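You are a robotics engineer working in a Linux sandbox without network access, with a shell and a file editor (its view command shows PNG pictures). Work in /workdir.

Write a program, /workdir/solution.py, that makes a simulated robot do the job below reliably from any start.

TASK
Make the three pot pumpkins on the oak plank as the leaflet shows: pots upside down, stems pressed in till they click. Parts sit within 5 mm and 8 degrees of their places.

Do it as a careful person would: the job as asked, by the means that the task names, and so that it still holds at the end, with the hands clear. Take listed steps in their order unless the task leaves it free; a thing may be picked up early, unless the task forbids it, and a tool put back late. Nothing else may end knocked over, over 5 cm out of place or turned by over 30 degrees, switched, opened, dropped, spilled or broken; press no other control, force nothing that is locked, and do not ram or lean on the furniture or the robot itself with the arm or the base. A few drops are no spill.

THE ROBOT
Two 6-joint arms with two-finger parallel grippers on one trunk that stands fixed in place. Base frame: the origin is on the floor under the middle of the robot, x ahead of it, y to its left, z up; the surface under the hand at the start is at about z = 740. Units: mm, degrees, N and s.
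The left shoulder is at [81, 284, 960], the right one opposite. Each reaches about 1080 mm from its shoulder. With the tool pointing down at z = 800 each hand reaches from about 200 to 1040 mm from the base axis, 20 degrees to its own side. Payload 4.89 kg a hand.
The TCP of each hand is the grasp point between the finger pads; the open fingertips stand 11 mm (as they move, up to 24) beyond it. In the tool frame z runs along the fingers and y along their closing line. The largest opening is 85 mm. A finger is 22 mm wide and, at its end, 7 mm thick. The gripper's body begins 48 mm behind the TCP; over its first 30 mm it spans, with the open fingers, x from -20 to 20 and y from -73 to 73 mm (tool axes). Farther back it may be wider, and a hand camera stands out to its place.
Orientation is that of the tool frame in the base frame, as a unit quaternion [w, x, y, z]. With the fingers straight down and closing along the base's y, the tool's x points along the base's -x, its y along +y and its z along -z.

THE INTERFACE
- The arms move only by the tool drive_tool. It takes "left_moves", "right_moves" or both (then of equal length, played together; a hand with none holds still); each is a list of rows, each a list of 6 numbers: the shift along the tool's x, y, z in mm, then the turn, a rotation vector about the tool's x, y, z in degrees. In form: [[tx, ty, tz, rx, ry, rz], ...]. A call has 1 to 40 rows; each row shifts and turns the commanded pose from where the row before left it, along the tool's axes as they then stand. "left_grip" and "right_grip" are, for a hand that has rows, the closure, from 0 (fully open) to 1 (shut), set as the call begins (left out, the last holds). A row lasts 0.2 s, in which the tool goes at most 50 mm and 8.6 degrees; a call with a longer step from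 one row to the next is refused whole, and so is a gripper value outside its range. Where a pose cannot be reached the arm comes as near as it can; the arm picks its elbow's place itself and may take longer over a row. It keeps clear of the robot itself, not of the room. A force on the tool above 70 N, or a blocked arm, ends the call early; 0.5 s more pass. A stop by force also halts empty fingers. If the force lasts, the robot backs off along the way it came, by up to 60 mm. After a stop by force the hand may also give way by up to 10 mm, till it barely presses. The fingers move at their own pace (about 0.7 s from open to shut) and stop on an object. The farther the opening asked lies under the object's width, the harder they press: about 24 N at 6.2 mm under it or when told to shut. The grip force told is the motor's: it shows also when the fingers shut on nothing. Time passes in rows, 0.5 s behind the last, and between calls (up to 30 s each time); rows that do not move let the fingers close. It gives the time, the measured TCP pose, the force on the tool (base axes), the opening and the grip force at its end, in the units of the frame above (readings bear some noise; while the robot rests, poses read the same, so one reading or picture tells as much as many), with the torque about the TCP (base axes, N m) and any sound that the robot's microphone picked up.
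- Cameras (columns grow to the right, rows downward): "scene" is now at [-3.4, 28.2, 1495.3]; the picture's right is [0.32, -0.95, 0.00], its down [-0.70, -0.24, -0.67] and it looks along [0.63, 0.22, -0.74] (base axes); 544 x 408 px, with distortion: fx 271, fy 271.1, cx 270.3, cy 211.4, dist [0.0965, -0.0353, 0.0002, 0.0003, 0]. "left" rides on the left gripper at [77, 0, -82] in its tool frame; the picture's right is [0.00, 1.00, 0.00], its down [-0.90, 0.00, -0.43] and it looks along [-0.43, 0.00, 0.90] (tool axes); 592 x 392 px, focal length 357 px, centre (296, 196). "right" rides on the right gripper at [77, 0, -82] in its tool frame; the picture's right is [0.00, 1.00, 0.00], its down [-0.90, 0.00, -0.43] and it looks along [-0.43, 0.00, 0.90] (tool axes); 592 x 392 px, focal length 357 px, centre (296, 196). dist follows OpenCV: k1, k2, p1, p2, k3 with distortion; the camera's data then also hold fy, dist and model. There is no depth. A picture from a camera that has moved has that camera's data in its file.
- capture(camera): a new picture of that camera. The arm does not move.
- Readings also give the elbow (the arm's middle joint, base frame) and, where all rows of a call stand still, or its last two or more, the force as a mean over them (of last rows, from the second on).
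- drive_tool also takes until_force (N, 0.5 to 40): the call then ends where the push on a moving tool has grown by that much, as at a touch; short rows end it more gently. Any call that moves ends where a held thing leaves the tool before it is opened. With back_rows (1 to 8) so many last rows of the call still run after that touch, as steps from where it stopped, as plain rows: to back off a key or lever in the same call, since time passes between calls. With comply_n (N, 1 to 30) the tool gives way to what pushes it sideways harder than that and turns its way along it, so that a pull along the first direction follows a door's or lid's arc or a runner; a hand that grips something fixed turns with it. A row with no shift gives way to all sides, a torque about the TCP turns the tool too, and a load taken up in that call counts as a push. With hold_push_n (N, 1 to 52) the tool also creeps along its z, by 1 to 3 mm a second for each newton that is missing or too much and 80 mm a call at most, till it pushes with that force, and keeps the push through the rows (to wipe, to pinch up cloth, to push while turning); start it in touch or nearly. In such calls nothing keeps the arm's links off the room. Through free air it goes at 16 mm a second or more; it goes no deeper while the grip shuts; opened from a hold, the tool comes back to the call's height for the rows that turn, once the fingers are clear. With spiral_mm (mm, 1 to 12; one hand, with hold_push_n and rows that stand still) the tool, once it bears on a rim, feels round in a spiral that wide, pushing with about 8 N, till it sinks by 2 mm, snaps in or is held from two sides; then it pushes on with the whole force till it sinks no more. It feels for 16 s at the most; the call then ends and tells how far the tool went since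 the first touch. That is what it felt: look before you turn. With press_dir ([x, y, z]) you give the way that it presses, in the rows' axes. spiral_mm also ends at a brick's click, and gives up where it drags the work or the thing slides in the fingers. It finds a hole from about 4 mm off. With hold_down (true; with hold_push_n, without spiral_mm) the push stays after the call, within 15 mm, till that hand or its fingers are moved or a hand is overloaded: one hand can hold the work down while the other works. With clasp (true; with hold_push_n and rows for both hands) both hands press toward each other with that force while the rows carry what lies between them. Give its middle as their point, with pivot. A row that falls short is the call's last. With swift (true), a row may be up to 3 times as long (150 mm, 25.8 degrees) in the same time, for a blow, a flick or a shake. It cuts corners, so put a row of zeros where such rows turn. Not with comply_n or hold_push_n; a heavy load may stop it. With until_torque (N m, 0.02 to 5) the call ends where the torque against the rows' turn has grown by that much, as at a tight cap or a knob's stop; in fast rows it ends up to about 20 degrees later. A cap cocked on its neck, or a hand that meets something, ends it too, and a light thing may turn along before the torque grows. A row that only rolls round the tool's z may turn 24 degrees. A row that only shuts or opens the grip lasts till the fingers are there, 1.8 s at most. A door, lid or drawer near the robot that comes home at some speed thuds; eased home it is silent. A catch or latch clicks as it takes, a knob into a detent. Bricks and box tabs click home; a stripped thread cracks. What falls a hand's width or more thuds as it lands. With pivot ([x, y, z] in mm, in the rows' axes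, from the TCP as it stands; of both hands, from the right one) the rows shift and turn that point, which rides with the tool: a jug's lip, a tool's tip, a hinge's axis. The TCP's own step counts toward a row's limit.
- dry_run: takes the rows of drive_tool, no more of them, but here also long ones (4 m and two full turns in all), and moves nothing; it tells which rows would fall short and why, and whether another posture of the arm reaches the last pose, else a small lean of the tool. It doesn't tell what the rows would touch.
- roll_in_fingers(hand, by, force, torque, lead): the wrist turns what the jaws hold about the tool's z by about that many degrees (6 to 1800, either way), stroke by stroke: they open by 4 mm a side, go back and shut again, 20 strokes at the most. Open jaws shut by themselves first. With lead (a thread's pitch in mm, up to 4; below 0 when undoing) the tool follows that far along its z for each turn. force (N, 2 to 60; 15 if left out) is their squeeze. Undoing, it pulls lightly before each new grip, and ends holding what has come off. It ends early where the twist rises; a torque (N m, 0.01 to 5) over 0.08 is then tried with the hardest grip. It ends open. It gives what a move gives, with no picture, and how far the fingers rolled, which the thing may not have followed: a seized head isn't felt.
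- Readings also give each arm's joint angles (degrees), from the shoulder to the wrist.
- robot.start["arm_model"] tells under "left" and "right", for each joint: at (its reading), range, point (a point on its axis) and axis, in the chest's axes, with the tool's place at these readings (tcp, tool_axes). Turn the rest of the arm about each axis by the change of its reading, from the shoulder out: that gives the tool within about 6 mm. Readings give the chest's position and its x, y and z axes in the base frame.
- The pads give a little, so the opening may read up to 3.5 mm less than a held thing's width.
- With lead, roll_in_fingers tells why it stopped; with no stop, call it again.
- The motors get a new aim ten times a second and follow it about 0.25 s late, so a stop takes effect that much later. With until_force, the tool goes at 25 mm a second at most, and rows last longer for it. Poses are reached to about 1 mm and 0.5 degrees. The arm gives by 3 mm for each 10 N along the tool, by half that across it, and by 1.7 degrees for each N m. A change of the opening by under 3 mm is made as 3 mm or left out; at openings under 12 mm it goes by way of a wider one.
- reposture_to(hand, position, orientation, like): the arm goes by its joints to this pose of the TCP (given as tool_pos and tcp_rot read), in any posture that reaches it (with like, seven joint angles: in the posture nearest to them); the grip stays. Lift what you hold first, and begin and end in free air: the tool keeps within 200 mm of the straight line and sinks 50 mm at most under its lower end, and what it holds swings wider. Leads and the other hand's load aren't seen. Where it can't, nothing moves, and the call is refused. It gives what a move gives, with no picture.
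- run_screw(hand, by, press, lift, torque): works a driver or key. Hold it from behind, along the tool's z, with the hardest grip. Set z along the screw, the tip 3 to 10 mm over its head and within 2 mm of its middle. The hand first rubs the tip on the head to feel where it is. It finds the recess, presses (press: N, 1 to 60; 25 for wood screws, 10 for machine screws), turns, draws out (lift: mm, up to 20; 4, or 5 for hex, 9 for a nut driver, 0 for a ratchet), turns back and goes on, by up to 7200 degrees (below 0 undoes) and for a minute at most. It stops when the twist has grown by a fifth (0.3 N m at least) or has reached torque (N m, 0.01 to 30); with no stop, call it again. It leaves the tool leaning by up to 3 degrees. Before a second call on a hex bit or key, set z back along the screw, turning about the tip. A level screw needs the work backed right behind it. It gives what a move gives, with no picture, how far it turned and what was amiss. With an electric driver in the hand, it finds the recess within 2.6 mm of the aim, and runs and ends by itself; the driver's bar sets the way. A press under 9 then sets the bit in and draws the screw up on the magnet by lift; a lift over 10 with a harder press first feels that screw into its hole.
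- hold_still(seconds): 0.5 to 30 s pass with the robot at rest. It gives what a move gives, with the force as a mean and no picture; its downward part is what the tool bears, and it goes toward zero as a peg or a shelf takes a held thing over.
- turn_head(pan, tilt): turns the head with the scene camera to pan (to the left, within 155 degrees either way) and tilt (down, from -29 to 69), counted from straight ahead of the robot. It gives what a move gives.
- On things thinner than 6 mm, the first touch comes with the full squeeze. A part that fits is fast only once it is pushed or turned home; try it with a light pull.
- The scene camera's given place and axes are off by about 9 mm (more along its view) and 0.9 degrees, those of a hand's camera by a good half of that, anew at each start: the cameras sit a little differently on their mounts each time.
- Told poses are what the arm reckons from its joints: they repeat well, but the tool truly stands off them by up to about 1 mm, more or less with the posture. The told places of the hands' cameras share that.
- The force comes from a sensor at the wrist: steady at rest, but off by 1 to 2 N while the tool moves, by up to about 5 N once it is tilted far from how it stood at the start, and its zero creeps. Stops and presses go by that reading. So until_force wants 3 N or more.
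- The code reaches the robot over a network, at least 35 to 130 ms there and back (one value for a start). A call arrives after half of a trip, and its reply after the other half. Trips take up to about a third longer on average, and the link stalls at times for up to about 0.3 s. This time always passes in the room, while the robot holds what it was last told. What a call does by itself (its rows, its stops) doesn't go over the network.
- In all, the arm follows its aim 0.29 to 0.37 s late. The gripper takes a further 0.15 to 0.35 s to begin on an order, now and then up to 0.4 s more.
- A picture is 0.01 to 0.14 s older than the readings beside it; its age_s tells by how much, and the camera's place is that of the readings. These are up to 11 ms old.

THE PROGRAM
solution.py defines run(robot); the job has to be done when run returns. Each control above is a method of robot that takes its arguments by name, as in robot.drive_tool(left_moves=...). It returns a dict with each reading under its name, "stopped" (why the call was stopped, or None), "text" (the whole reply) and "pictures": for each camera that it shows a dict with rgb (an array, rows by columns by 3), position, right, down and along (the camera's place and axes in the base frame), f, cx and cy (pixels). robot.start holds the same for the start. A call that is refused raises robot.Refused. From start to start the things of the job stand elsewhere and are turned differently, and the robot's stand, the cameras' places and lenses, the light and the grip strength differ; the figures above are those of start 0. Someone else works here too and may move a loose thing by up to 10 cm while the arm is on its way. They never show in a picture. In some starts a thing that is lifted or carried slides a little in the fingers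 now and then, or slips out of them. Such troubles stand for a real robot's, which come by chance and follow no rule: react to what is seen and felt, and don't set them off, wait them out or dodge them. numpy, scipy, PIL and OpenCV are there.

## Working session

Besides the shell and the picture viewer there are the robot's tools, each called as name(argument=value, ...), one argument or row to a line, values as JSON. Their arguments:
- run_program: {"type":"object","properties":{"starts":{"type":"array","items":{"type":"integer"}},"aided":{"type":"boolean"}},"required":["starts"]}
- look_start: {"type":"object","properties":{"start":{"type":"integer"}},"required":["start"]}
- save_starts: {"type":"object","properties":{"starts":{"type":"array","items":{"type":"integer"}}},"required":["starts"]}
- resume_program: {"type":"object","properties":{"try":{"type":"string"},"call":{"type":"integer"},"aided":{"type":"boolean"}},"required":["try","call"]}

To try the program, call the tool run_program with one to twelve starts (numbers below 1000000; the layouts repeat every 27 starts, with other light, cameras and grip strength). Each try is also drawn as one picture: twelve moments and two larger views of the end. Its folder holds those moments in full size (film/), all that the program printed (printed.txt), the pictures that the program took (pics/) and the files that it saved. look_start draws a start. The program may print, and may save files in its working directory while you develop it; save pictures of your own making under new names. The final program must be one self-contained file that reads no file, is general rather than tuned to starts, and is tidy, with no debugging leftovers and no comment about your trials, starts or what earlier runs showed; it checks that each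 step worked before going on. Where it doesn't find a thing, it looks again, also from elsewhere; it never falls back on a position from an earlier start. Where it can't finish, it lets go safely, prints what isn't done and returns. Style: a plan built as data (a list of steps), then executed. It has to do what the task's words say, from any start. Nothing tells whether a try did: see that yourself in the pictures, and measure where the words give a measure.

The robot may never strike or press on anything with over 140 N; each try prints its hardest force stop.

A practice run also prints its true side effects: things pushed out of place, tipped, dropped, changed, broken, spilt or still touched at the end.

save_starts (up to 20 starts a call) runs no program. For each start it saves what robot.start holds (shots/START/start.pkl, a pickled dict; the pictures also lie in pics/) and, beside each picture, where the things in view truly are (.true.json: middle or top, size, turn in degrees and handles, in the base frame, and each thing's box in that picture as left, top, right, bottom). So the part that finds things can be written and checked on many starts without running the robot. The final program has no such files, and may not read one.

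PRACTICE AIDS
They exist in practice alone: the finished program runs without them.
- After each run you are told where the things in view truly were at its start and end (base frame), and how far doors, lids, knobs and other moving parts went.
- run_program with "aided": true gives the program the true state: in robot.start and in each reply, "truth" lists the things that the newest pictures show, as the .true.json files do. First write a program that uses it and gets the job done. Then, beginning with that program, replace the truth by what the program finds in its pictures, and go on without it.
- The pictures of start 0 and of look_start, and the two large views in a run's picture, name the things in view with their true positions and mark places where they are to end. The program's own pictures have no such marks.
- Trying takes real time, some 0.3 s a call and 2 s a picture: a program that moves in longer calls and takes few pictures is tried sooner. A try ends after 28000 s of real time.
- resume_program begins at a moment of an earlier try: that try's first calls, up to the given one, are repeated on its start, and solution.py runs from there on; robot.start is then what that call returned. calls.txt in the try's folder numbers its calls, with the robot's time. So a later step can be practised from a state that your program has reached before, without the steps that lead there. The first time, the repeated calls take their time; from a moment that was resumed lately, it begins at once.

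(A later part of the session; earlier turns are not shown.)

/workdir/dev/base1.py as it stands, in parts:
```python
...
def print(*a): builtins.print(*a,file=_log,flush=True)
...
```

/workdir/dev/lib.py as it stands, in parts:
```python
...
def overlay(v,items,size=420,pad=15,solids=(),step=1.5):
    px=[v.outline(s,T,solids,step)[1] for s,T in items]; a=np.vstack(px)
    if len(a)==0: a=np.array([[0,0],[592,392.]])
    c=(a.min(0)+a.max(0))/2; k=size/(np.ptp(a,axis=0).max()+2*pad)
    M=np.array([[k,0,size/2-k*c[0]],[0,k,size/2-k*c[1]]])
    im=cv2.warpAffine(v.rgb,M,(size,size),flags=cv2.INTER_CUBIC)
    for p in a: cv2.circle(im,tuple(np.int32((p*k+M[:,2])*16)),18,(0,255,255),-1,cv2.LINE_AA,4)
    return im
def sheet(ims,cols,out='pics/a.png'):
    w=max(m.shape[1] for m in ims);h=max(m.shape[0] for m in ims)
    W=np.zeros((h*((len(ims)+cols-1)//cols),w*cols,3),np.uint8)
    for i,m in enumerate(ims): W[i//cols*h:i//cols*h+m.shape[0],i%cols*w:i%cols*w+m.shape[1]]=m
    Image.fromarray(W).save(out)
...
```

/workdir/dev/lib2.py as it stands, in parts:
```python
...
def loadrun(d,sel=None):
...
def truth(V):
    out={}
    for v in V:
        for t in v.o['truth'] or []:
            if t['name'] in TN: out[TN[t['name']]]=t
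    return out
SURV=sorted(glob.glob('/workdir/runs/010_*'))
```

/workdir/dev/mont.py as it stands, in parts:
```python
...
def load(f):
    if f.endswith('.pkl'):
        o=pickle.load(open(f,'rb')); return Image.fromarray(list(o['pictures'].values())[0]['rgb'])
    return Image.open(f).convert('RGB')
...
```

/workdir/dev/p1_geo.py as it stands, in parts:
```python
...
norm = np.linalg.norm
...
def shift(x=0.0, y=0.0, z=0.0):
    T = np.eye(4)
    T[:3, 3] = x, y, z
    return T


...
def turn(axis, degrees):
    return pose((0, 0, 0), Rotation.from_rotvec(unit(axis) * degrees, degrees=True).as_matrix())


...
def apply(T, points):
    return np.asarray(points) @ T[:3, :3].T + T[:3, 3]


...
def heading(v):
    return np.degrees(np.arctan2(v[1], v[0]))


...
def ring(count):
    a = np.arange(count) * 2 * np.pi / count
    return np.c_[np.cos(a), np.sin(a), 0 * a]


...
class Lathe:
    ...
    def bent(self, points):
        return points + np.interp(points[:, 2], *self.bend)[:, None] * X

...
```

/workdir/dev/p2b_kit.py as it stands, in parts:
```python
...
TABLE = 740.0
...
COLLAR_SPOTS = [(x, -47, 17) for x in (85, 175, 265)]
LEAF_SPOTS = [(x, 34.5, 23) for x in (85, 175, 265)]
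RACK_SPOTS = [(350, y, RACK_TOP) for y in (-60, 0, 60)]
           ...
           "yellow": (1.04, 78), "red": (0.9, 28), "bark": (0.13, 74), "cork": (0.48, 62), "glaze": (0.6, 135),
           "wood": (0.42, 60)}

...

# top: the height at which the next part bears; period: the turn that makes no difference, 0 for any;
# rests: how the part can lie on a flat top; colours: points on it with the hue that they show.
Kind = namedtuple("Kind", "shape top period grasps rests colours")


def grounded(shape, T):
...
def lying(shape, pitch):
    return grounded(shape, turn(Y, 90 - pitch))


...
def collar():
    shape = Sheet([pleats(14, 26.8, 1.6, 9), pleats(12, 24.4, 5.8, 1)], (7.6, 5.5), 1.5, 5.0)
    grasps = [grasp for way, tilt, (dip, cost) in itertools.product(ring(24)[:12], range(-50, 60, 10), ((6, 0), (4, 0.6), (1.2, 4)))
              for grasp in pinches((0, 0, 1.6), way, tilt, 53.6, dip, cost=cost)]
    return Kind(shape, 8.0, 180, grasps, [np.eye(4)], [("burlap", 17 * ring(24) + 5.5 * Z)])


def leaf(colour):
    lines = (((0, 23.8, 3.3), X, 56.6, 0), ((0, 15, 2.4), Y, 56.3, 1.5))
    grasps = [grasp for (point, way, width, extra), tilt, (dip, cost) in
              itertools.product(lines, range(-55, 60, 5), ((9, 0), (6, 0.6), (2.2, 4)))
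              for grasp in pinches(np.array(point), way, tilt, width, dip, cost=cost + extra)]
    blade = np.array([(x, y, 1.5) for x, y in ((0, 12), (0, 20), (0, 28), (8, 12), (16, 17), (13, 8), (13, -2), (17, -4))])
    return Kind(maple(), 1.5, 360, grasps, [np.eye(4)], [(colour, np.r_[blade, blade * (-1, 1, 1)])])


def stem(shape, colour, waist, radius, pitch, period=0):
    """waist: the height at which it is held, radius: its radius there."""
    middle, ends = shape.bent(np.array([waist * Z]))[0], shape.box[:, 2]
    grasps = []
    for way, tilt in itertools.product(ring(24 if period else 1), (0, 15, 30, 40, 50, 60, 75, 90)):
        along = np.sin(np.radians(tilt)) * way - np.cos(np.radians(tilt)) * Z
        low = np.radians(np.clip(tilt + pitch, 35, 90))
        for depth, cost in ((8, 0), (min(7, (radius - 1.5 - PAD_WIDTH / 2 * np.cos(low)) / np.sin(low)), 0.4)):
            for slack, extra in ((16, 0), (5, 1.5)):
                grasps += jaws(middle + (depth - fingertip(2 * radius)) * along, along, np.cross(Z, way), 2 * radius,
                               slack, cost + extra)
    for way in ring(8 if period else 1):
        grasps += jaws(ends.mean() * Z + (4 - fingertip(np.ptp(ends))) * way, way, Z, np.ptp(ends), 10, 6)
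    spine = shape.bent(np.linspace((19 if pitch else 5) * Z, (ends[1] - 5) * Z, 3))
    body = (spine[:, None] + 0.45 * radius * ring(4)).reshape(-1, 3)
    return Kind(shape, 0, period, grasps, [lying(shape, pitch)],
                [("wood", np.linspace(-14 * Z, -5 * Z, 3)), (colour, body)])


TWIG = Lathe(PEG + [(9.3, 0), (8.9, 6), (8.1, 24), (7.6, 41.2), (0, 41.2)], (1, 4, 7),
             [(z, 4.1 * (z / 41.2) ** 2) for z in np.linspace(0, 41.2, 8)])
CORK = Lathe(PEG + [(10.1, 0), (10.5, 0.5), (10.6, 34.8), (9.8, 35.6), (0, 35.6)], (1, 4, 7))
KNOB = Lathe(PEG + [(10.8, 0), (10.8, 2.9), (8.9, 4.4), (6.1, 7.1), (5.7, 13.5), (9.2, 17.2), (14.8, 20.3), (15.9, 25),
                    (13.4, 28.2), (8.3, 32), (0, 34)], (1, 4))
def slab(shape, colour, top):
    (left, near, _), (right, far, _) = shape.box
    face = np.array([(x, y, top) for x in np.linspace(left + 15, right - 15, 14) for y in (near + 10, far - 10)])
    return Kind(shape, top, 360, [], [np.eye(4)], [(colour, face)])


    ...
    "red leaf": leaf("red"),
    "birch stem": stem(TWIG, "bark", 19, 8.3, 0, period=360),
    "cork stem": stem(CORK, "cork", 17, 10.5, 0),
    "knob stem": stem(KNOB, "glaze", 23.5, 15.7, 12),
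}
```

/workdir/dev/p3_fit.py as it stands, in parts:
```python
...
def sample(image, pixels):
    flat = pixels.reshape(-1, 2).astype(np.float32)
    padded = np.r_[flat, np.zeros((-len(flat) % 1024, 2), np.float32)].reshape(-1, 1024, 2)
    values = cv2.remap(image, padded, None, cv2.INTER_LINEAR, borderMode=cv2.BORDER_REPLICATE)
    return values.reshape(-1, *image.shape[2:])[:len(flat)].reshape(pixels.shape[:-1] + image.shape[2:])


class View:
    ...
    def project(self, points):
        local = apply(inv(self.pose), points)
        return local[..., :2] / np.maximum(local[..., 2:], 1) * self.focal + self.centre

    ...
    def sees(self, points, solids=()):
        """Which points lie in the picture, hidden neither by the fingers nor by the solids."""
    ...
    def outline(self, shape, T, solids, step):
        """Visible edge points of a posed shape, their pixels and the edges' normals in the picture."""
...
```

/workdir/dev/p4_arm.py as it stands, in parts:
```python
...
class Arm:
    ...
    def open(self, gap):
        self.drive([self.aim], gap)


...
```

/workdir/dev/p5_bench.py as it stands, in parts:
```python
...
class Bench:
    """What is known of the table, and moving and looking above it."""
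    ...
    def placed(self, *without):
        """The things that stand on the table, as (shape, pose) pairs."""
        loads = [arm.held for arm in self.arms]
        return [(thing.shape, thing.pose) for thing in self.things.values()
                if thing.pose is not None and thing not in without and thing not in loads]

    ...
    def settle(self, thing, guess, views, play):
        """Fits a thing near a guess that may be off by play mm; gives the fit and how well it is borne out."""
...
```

View /workdir/start0/pics/000_scene.png

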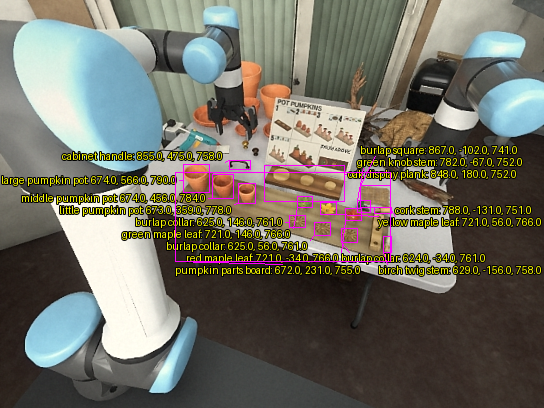

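```bash
cd /workdir && cat dev/lib.py dev/mont.py && ls runs | tr '\n' ' ' && ls runs/010_start27 && cat shots/0/pics/000_scene.true.json | python3 -c "
import json,sys
d=json.load(sys.stdin)
for t in d['things']: print(t)
print({k:v for k,v in d.items() if k!='things'})"
```

```text
import glob,pickle,time,os
from PIL import Image, ImageDraw
for _f in PARTS_: exec(compile(open(f'/workdir/dev/{_f}.py').read(),_f,'exec'),globals())
np.set_printoptions(precision=2,suppress=True,linewidth=170)
HE=pickle.load(open('/workdir/dev/he.pkl','rb'))
class Cam0:
    def __init__(s,x,gap=85): s.correction=twist(x[:6]); s.gap=gap; s.held=None
def loadv(run,n,start=0):
    o=pickle.load(open(glob.glob(f'runs/{run}_start{start}/cap{n:02d}*.pkl')[0],'rb')); h,p=list(o['pictures'].items())[0]
    return View(p,Cam0(HE[start,h],o['state'][h+'_finger_gap'] if 'state' in o else 85))
def overlay(v,items,size=420,pad=15,solids=(),step=1.5):
    px=[v.outline(s,T,solids,step)[1] for s,T in items]; a=np.vstack(px)
    if len(a)==0: a=np.array([[0,0],[592,392.]])
    c=(a.min(0)+a.max(0))/2; k=size/(np.ptp(a,axis=0).max()+2*pad)
    M=np.array([[k,0,size/2-k*c[0]],[0,k,size/2-k*c[1]]])
    im=cv2.warpAffine(v.rgb,M,(size,size),flags=cv2.INTER_CUBIC)
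    for p in a: cv2.circle(im,tuple(np.int32((p*k+M[:,2])*16)),18,(0,255,255),-1,cv2.LINE_AA,4)
    return im
def sheet(ims,cols,out='pics/a.png'):
    w=max(m.shape[1] for m in ims);h=max(m.shape[0] for m in ims)
    W=np.zeros((h*((len(ims)+cols-1)//cols),w*cols,3),np.uint8)
    for i,m in enumerate(ims): W[i//cols*h:i//cols*h+m.shape[0],i%cols*w:i%cols*w+m.shape[1]]=m
    Image.fromarray(W).save(out)
def rect(v,O,U,V,u0,u1,v0,v1,s,grid=5):
    u,w=np.meshgrid(u0+(np.arange((u1-u0)*s)+.5)/s,v1-(np.arange((v1-v0)*s)+.5)/s)
    q=v.project(np.array(O)+u[...,None]*unit(U)+w[...,None]*unit(V)).astype('f')
    im=Image.fromarray(cv2.remap(v.rgb,q[...,0],q[...,1],cv2.INTER_CUBIC)); d=ImageDraw.Draw(im)
    for a in range(int(np.ceil(u0/grid))*grid,u1,grid):
        for b in range(int(np.ceil(v0/grid))*grid,v1+1,grid):
            x,y=(a-u0)*s,(v1-b)*s; r=1 if (a%(2*grid) or b%(2*grid)) else 3
            d.line([x-r,y,x+r,y],fill=(0,255,255)); d.line([x,y-r,x,y+r],fill=(0,255,255))
        if a%(2*grid)==0: d.text(((a-u0)*s+2,2),str(a),fill=(255,0,255))
    for b in range(int(np.ceil(v0/(2*grid)))*2*grid,v1,2*grid): d.text((2,(v1-b)*s),str(b),fill=(255,0,255))
    return np.array(im)
def boxes_on(v,group,T):
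    im=cv2.resize(v.rgb,None,fx=2,fy=2,interpolation=cv2.INTER_CUBIC)
    im=np.uint8(255*(im/255.)**.6)
    for s,o in group.members:
        c=np.array(list(itertools.product(*s.box.T)))+o; p=v.project(apply(T,c))*2+.5
        for i in range(8):
            for b in (1,2,4):
                if not i&b: cv2.line(im,tuple(np.int32(p[i]*16)),tuple(np.int32(p[i|b]*16)),(255,0,0),1,cv2.LINE_AA,4)
    return im
import sys,pickle
from PIL import Image, ImageDraw
import numpy as np
def load(f):
    if f.endswith('.pkl'):
        o=pickle.load(open(f,'rb')); return Image.fromarray(list(o['pictures'].values())[0]['rgb'])
    return Image.open(f).convert('RGB')
def mont(files,out,cols=2,scale=1,flip=False):
    ims=[load(f) for f in files]
    if flip: ims=[m.rotate(180) for m in ims]
    ims=[m.resize((int(m.width*scale),int(m.height*scale)),Image.LANCZOS) for m in ims]
    w=max(m.width for m in ims);h=max(m.height for m in ims)
    W=Image.new('RGB',(w*cols,h*((len(ims)+cols-1)//cols)))
    for i,m in enumerate(ims):
        ImageDraw.Draw(m).text((3,3),files[i].split('/')[-1],fill=(255,255,0))
        W.paste(m,((i%cols)*w,(i//cols)*h))
    W.save(out)
if __name__=='__main__':
    mont(sys.argv[5:],sys.argv[1],int(sys.argv[2]),float(sys.argv[3]),sys.argv[4]=='f')
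002_start1 004_start0 005_start0 006_start0 006_start20 007_start0 007_start2 007_start20 007_start25 008_start0 009_start0 010_start27 010_start31 010_start32 010_start34 010_start40 010_start43 010_start46 010_start48 010_start49 010_start50 010_start52 010_start53 calls.txt
film
film.png
he.pkl
log.txt
pics
printed.txt
solution.py
v000.pkl
v001.pkl
v002.pkl
v003.pkl
v004.pkl
v005.pkl
v006.pkl
v007.pkl
v008.pkl
v009.pkl
v010.pkl
v011.pkl
v012.pkl
v013.pkl
v014.pkl
v015.pkl
v016.pkl
{'name': 'oak display plank', 'centre': [848.0, 180.0, 752.0], 'size': [310.0, 105.0, 25.0], 'yaw': -90.0, 'tilt': 0, 'foot_top_z': [740.0, 765.0], 'box': [264, 165, 344, 201]}
{'name': 'large pumpkin pot', 'centre': [674.0, 566.0, 790.0], 'size': [92.0, 92.0, 82.0], 'yaw': -90.0, 'tilt': 180, 'foot_top_z': [749.0, 831.0], 'box': [183, 164, 209, 192]}
{'name': 'burlap collar', 'centre': [625.0, 146.0, 761.0], 'size': [52.0, 52.0, 8.0], 'yaw': -90.0, 'tilt': 0, 'foot_top_z': [757.0, 765.0], 'box': [289, 215, 305, 227]}
{'name': 'green maple leaf', 'centre': [721.0, 146.0, 766.0], 'size': [55.0, 55.0, 6.0], 'yaw': -90.0, 'tilt': 0, 'foot_top_z': [763.0, 770.0], 'box': [297, 196, 312, 207]}
{'name': 'middle pumpkin pot', 'centre': [674.0, 456.0, 784.0], 'size': [78.0, 78.0, 70.0], 'yaw': -90.0, 'tilt': 180, 'foot_top_z': [749.0, 819.0], 'box': [212, 174, 233, 198]}
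{'name': 'burlap collar', 'centre': [625.0, 56.0, 761.0], 'size': [52.0, 52.0, 8.0], 'yaw': -90.0, 'tilt': 0, 'foot_top_z': [757.0, 765.0], 'box': [314, 222, 330, 235]}
{'name': 'yellow maple leaf', 'centre': [721.0, 56.0, 766.0], 'size': [55.0, 55.0, 6.0], 'yaw': -90.0, 'tilt': 0, 'foot_top_z': [763.0, 770.0], 'box': [320, 202, 336, 214]}
{'name': 'little pumpkin pot', 'centre': [673.0, 359.0, 778.0], 'size': [64.0, 64.0, 58.0], 'yaw': -90.0, 'tilt': 180, 'foot_top_z': [749.0, 807.0], 'box': [238, 183, 255, 203]}
{'name': 'burlap collar', 'centre': [624.0, -34.0, 761.0], 'size': [52.0, 52.0, 8.0], 'yaw': -90.0, 'tilt': 0, 'foot_top_z': [757.0, 765.0], 'box': [341, 228, 357, 242]}
{'name': 'red maple leaf', 'centre': [721.0, -34.0, 766.0], 'size': [55.0, 55.0, 6.0], 'yaw': -90.0, 'tilt': 0, 'foot_top_z': [763.0, 770.0], 'box': [345, 208, 361, 220]}
{'name': 'birch twig stem', 'centre': [629.0, -156.0, 758.0], 'size': [22.0, 19.0, 60.0], 'yaw': 60.0, 'tilt': 97, 'foot_top_z': [741.0, 774.0], 'box': [383, 236, 391, 252]}
{'name': 'cork stem', 'centre': [788.0, -131.0, 751.0], 'size': [22.0, 21.0, 54.0], 'yaw': -157.0, 'tilt': 90, 'foot_top_z': [740.0, 762.0], 'box': [374, 207, 391, 213]}
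{'name': 'green knob stem', 'centre': [782.0, -67.0, 752.0], 'size': [32.0, 32.0, 52.0], 'yaw': -84.0, 'tilt': 78, 'foot_top_z': [729.0, 775.0], 'box': [357, 200, 370, 212]}
{'name': 'pumpkin parts board', 'centre': [672.0, 231.0, 755.0], 'size': [780.0, 190.0, 31.0], 'yaw': -90.0, 'tilt': 0, 'foot_top_z': [740.0, 771.0], 'box': [175, 172, 390, 261]}
{'name': 'cabinet handle', 'centre': [855.0, 475.0, 758.0], 'size': [94.0, 18.0, 38.0], 'yaw': -78.0, 'tilt': 0, 'foot_top_z': [739.0, 778.0], 'box': [229, 160, 250, 169]}
{'name': 'burlap square', 'centre': [867.0, -102.0, 741.0], 'corners': [[928.0, -150.0, 741.0], [914.0, -42.0, 741.0], [805.0, -52.0, 740.0], [820.0, -161.0, 740.0]], 'top_z': 741.0, 'own_corners': [[805.0, -52.0, 740.0], [820.0, -161.0, 740.0], [928.0, -150.0, 741.0], [914.0, -42.0, 741.0]], 'lies_open': 1.0, 'box': [360, 185, 390, 207]}
{'time_s': 0.0}
```

```bash
cd /workdir && cat > dev/sv.py <<'E'
import sys,pickle,glob
from PIL import Image, ImageDraw
import numpy as np
def mk(files,out,cols,scale):
    ims=[]
    for f in files:
        o=pickle.load(open(f,'rb')); m=Image.fromarray(o['picture']['rgb']); m=m.resize((int(m.width*scale),int(m.height*scale)),Image.LANCZOS)
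        ImageDraw.Draw(m).text((3,3),f[-8:-4]+' '+o['arm'],fill=(255,0,255)); ims.append(m)
    w,h=ims[0].size; W=Image.new('RGB',(w*cols,h*((len(ims)+cols-1)//cols)))
    for i,m in enumerate(ims): W.paste(m,((i%cols)*w,(i//cols)*h))
    W.save(out)
if __name__=='__main__':
    d=sys.argv[1]; sel=[int(a) for a in sys.argv[4:]]
    files=[f'{d}/v{n:03d}.pkl' for n in sel] or sorted(glob.glob(d+'/v*.pkl'))
    mk(files,'pics/a.png',int(sys.argv[2]),float(sys.argv[3]))
E
python3 dev/sv.py runs/010_start27 4 0.62
```

```text
(no output)
```

View /workdir/pics/a.png

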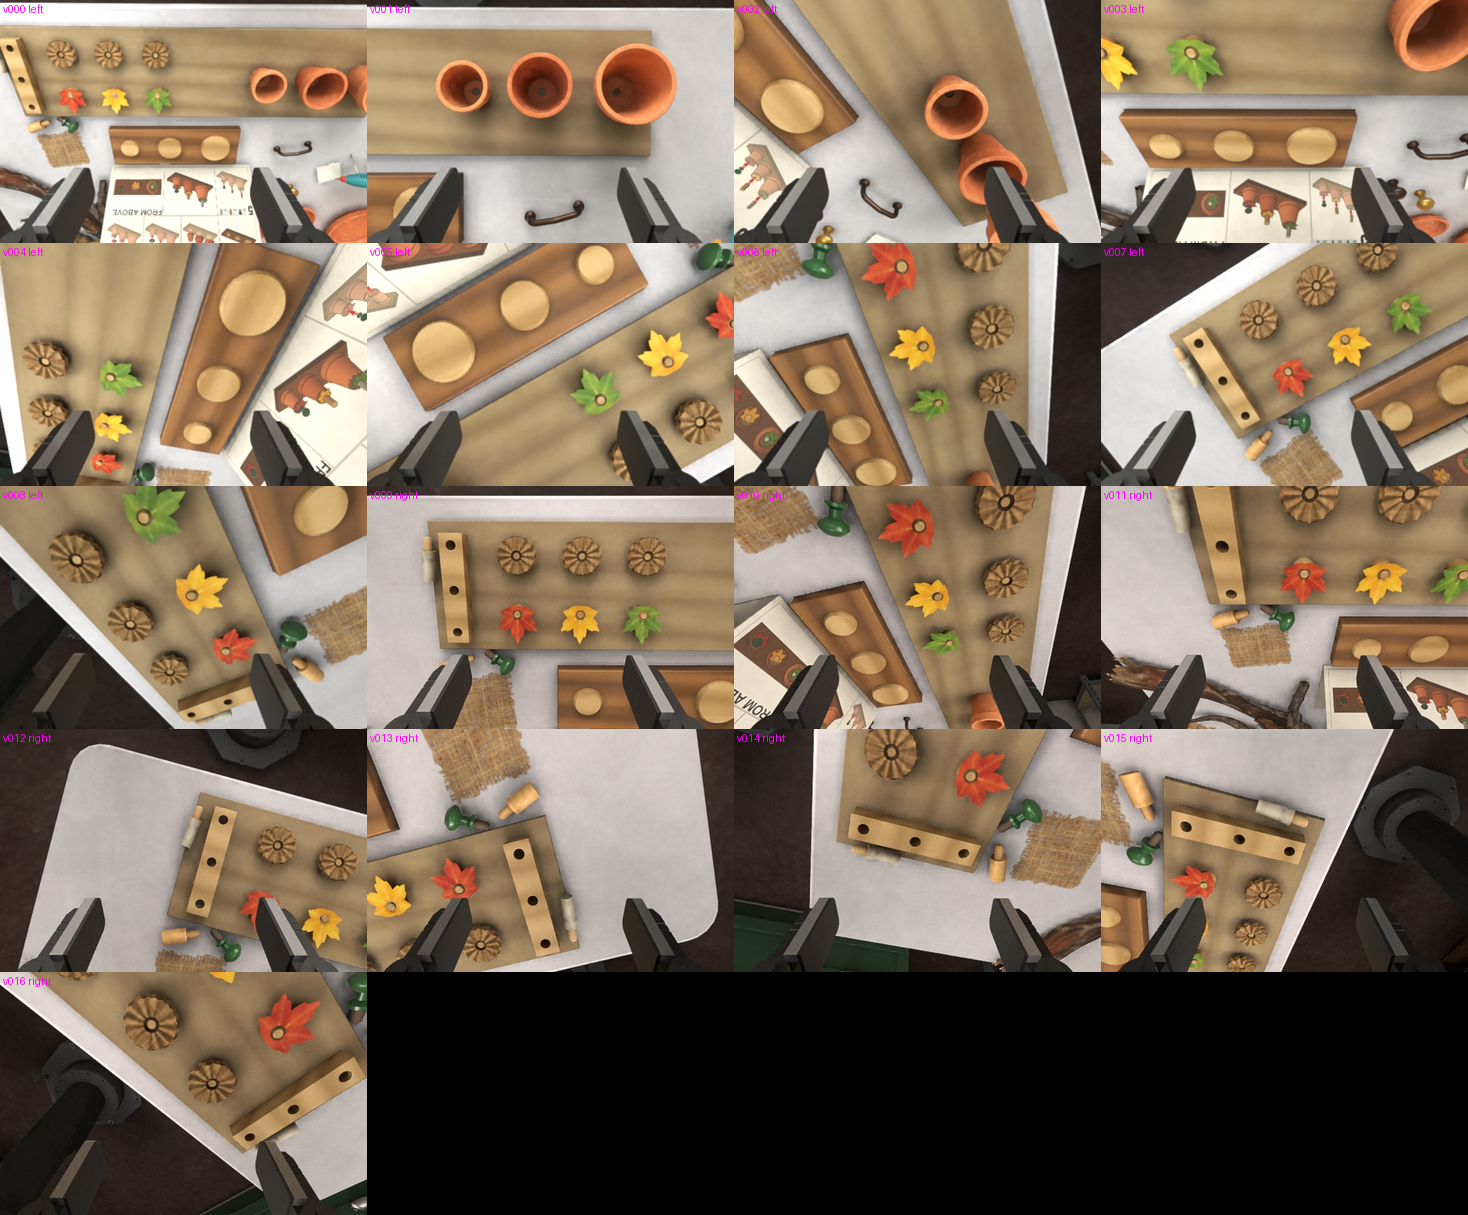

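```bash
cd /workdir && cat > dev/t9.py <<'E'
exec(open('dev/lib2.py').read())
import sys
class R: start=pickle.load(open('shots/0/start.pkl','rb'))
def note(*a): pass
ims=[]
for d in SURV:
    V,A=loadrun(d); tr=truth(V); b=Bench(R)
    for n in ('board','plank'): b.things[n].pose=shift(*tr[n]['centre'][:2],TABLE)@turn(Z,tr[n]['yaw'])
    th=b.things['knob stem']; best=None
    for az in range(0,360,20):
        T=turn(Z,az)@turn(Y,tr['knob stem']['tilt']); T=shift(*(tr['knob stem']['centre']-apply(T,th.shape.box.mean(0))))@T
        f,m=b.settle(th,T,V[9:],3)
        if best is None or f.support>best[0].support: best=f,m
    f,m=best; out=[]
    for colour,pts in th.kind.colours:
        P=apply(f.pose,pts); ch=np.vstack([sample(v.chroma,v.project(P))[v.sees(P,b.placed())] for v in V[9:]])
        md=np.median(ch,0); out.append((colour,len(ch),round(float(norm(md)),2),round(float(heading(md))),ch.std(0).round(2)))
    print(d[-2:],round(f.support,2),round(m,2),th.shape and (apply(f.pose,th.shape.box.mean(0))-tr['knob stem']['centre']).round(1),out)
    v=max(V[9:],key=lambda v:len(v.outline(th.shape,f.pose,b.placed(),1.5)[0])); ims.append(overlay(v,[(th.shape,f.pose)],size=300,step=3))
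sheet(ims,4)
E
OMP_NUM_THREADS=1 python3 dev/t9.py
```

```text
27 0.67 0.34 [-0.2  0.2  0.1] [('wood', 23, 0.22, 47, array([0.04, 0.01], dtype=float32)), ('glaze', 89, 0.6, 134, array([0.09, 0.09], dtype=float32))]
31 0.61 0.33 [ 0.1 -0.5 -0.1] [('wood', 15, 0.23, 48, array([0.19, 0.07], dtype=float32)), ('glaze', 72, 0.6, 135, array([0.06, 0.05], dtype=float32))]
32 0.64 0.32 [1.3 0.5 0.1] [('wood', 12, 0.22, 48, array([0.03, 0.02], dtype=float32)), ('glaze', 47, 0.52, 132, array([0.09, 0.08], dtype=float32))]
34 0.75 0.39 [-0.6  0.2  0.3] [('wood', 21, 0.24, 51, array([0.25, 0.11], dtype=float32)), ('glaze', 72, 0.61, 136, array([0.07, 0.07], dtype=float32))]
40 0.64 0.32 [-0.2  0.2 -1.1] [('wood', 15, 0.23, 45, array([0.01, 0.01], dtype=float32)), ('glaze', 60, 0.54, 133, array([0.09, 0.09], dtype=float32))]
43 0.65 0.37 [-1.   0.1  0.7] [('wood', 21, 0.25, 52, array([0.13, 0.07], dtype=float32)), ('glaze', 84, 0.6, 132, array([0.1 , 0.13], dtype=float32))]
46 0.74 0.42 [ 0.3 -0.1  1. ] [('wood', 15, 0.24, 51, array([0.02, 0.03], dtype=float32)), ('glaze', 60, 0.54, 132, array([0.08, 0.07], dtype=float32))]
48 0.64 0.35 [ 0.  -0.8  0.4] [('wood', 18, 0.23, 49, array([0.01, 0.01], dtype=float32)), ('glaze', 72, 0.59, 134, array([0.08, 0.06], dtype=float32))]
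49 0.74 0.41 [0.6 0.2 0.5] [('wood', 21, 0.23, 48, array([0.02, 0.02], dtype=float32)), ('glaze', 84, 0.6, 133, array([0.08, 0.08], dtype=float32))]
50 0.7 0.36 [-0.2 -1.2  0.1] [('wood', 15, 0.21, 48, array([0.07, 0.01], dtype=float32)), ('glaze', 72, 0.61, 134, array([0.06, 0.06], dtype=float32))]
52 0.72 0.33 [ 0.9 -0.6 -0.5] [('wood', 15, 0.28, 104, array([0.27, 0.11], dtype=float32)), ('glaze', 75, 0.6, 131, array([0.07, 0.06], dtype=float32))]
53 0.66 0.32 [-0.   1.   0.3] [('wood', 21, 0.21, 47, array([0.03, 0.02], dtype=float32)), ('glaze', 72, 0.56, 136, array([0.07, 0.07], dtype=float32))]
```

View /workdir/pics/a.png

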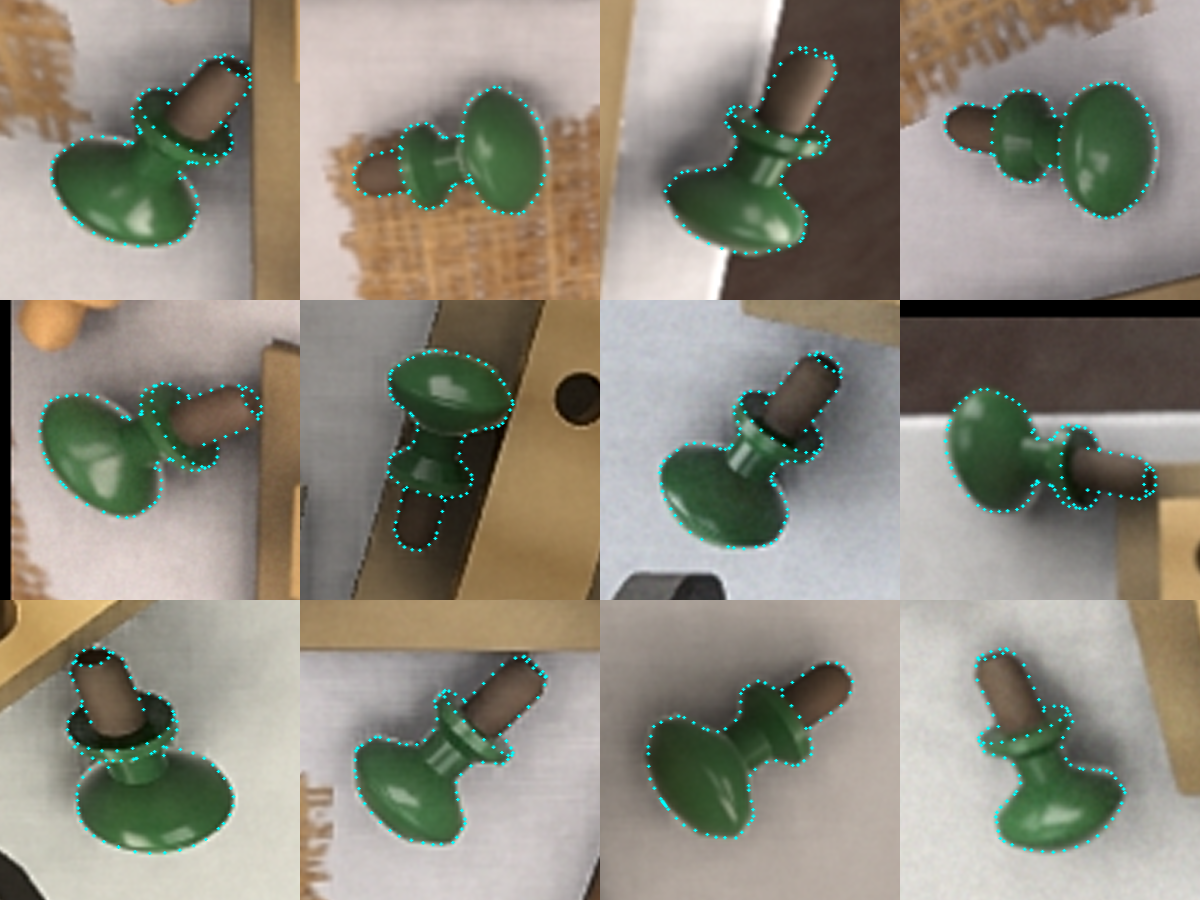

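```bash
cd /workdir && python3 - <<'E'
import re
p='dev/p2b_kit.py'; s=open(p).read()
s=s.replace('''"wood": (0.42, 60)}''','''"beech": (0.42, 60), "walnut": (0.23, 49)}''')
s=s.replace('''# top: the height at which the next part bears; period: the turn that makes no difference, 0 for any;
# rests: how the part can lie on a flat top; colours: points on it with the hue that they show.
Kind = namedtuple("Kind", "shape top period grasps rests colours")
''','''# top: the height at which the next part bears; period: the turn that makes no difference, 0 for any;
# rests: how the part can lie on a flat top; colours: points on it with the hue that they show;
# stands: the board's spots that hold it upright; lookalikes: moves after which it looks much the same.
Kind = namedtuple("Kind", "shape top period grasps rests colours stands lookalikes", defaults=((), (np.eye(4),)))
''')
s=s.replace('''[("burlap", 17 * ring(24) + 5.5 * Z)])''','''[("burlap", 17 * ring(24) + 5.5 * Z)], COLLAR_SPOTS)''')
s=s.replace('''[(colour, np.r_[blade, blade * (-1, 1, 1)])])''','''[(colour, np.r_[blade, blade * (-1, 1, 1)])],
                LEAF_SPOTS + COLLAR_SPOTS)''')
s=s.replace('def stem(shape, colour, waist','def stem(shape, peg, colour, waist')
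s=s.replace('''    return Kind(shape, 0, period, grasps, [lying(shape, pitch)],
                [("wood", np.linspace(-14 * Z, -5 * Z, 3)), (colour, body)])
''','''    chord = np.diff(shape.bent(ends[:, None] * Z), axis=0)[0]
    rolls = [shift(*middle) @ turn(chord, roll) @ shift(*-middle) for roll in range(0, period or 1, 90)]
    return Kind(shape, 0, period, grasps, [lying(shape, pitch)],
                [(peg, np.linspace(-14 * Z, -5 * Z, 3)), (colour, body)], RACK_SPOTS, rolls)
''')
s=s.replace('''    return Kind(shape, top, 360, [], [np.eye(4)], [(colour, face)])''','''    return Kind(shape, top, 360, [], [np.eye(4)], [(colour, face)], (),
                [turn(Z, flip) @ shift(x) for flip in (0, 180) for x in (0, -12, 12)])''')
s=s.replace('stem(TWIG, "bark"','stem(TWIG, "beech", "bark"').replace('stem(CORK, "cork"','stem(CORK, "beech", "cork"').replace('stem(KNOB, "glaze"','stem(KNOB, "walnut", "glaze"')
open(p,'w').write(s)
E
cat > dev/t10.py <<'E'
exec(open('dev/lib2.py').read())
for d in SURV:
    V,A=loadrun(d); a={}
    for v in V:
        for t in v.o['truth'] or []:
            if t['name']=='burlap collar': continue
            if t['name'] in a and norm(np.subtract(a[t['name']],t['centre']))>1.5: print(d,v.n,t['name'],a[t['name']],t['centre'])
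            a[t['name']]=t['centre']
E
python3 dev/t10.py; cat runs/010_start27/log.txt | head -20; cat runs/010_start27/calls.txt | head -5
```

```text
/workdir/runs/010_start31 1 cabinet knob [965.0, 440.0, 756.0] [1000.0, 505.0, 756.0]
/workdir/runs/010_start43 1 cabinet knob [915.0, 340.0, 756.0] [950.0, 405.0, 756.0]
/workdir/runs/010_start50 1 cabinet knob [915.0, 390.0, 756.0] [950.0, 455.0, 756.0]
  d1 t=3.0 r n=11 to [ 500. -560. 1120.] err [ 0.1  0.  -0.4] F [0.0, 0.5, 0.0] gap 85.2 0.0 {'_grip': 0.0}  
  d2 t=4.9 l n=6 to [ 605.9  190.  1115.7] err [ 0.2  0.5 -0.2] F [0.5, 0.5, -0.2] gap 85.2 0.1 {'_grip': 0.0}  
  v0 call 3 real 6
  d4 t=7.8 l n=10 to [751.3 461.  972.8] err [-0.3  0.4 -0.2] F [1.9, -0.7, 0.0] gap 85.2 0.0 {'_grip': 0.0}  
  v1 call 5 real 10
look -230 20 True
  d6 t=10.9 l n=11 to [702.9 317.8 927.6] err [-0.2 -0.   0.5] F [0.9, 0.1, -0.7] gap 85.2 0.2 {'_grip': 0.0}  
  v2 call 7 real 15
look -120 50 True
  d8 t=13.8 l n=10 to [713.5 231.  918.3] err [0.1 0.3 0.5] F [-0.1, 1.0, -0.8] gap 85.2 0.0 {'_grip': 0.0}  
  v3 call 9 real 18
look 0 110 True
  d10 t=17.0 l n=12 to [772.1 238.  927.6] err [-0.3  0.6  0.6] F [0.0, 0.6, -0.6] gap 85.2 0.0 {'_grip': 0.0}  
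  v4 call 11 real 22
look 30 110 True
  d12 t=24.0 l n=30 to [744.4 198.5 913. ] err [0.3 0.4 1. ] F [0.3, 0.9, -0.8] gap 85.2 0.1 {'_grip': 0.0}  
  v5 call 13 real 29
look 60 120 True
  d14 t=27.3 l n=12 to [712.1  24.  927.6] err [ 0.2  0.7 -0. ] F [0.5, 0.5, -0.7] gap 85.2 0.0 {'_grip': 0.0}  
  v6 call 15 real 33
1 3.0 s drive_tool
2 4.9 s drive_tool
3 5.0 s capture
4 7.8 s drive_tool
5 7.9 s capture
```

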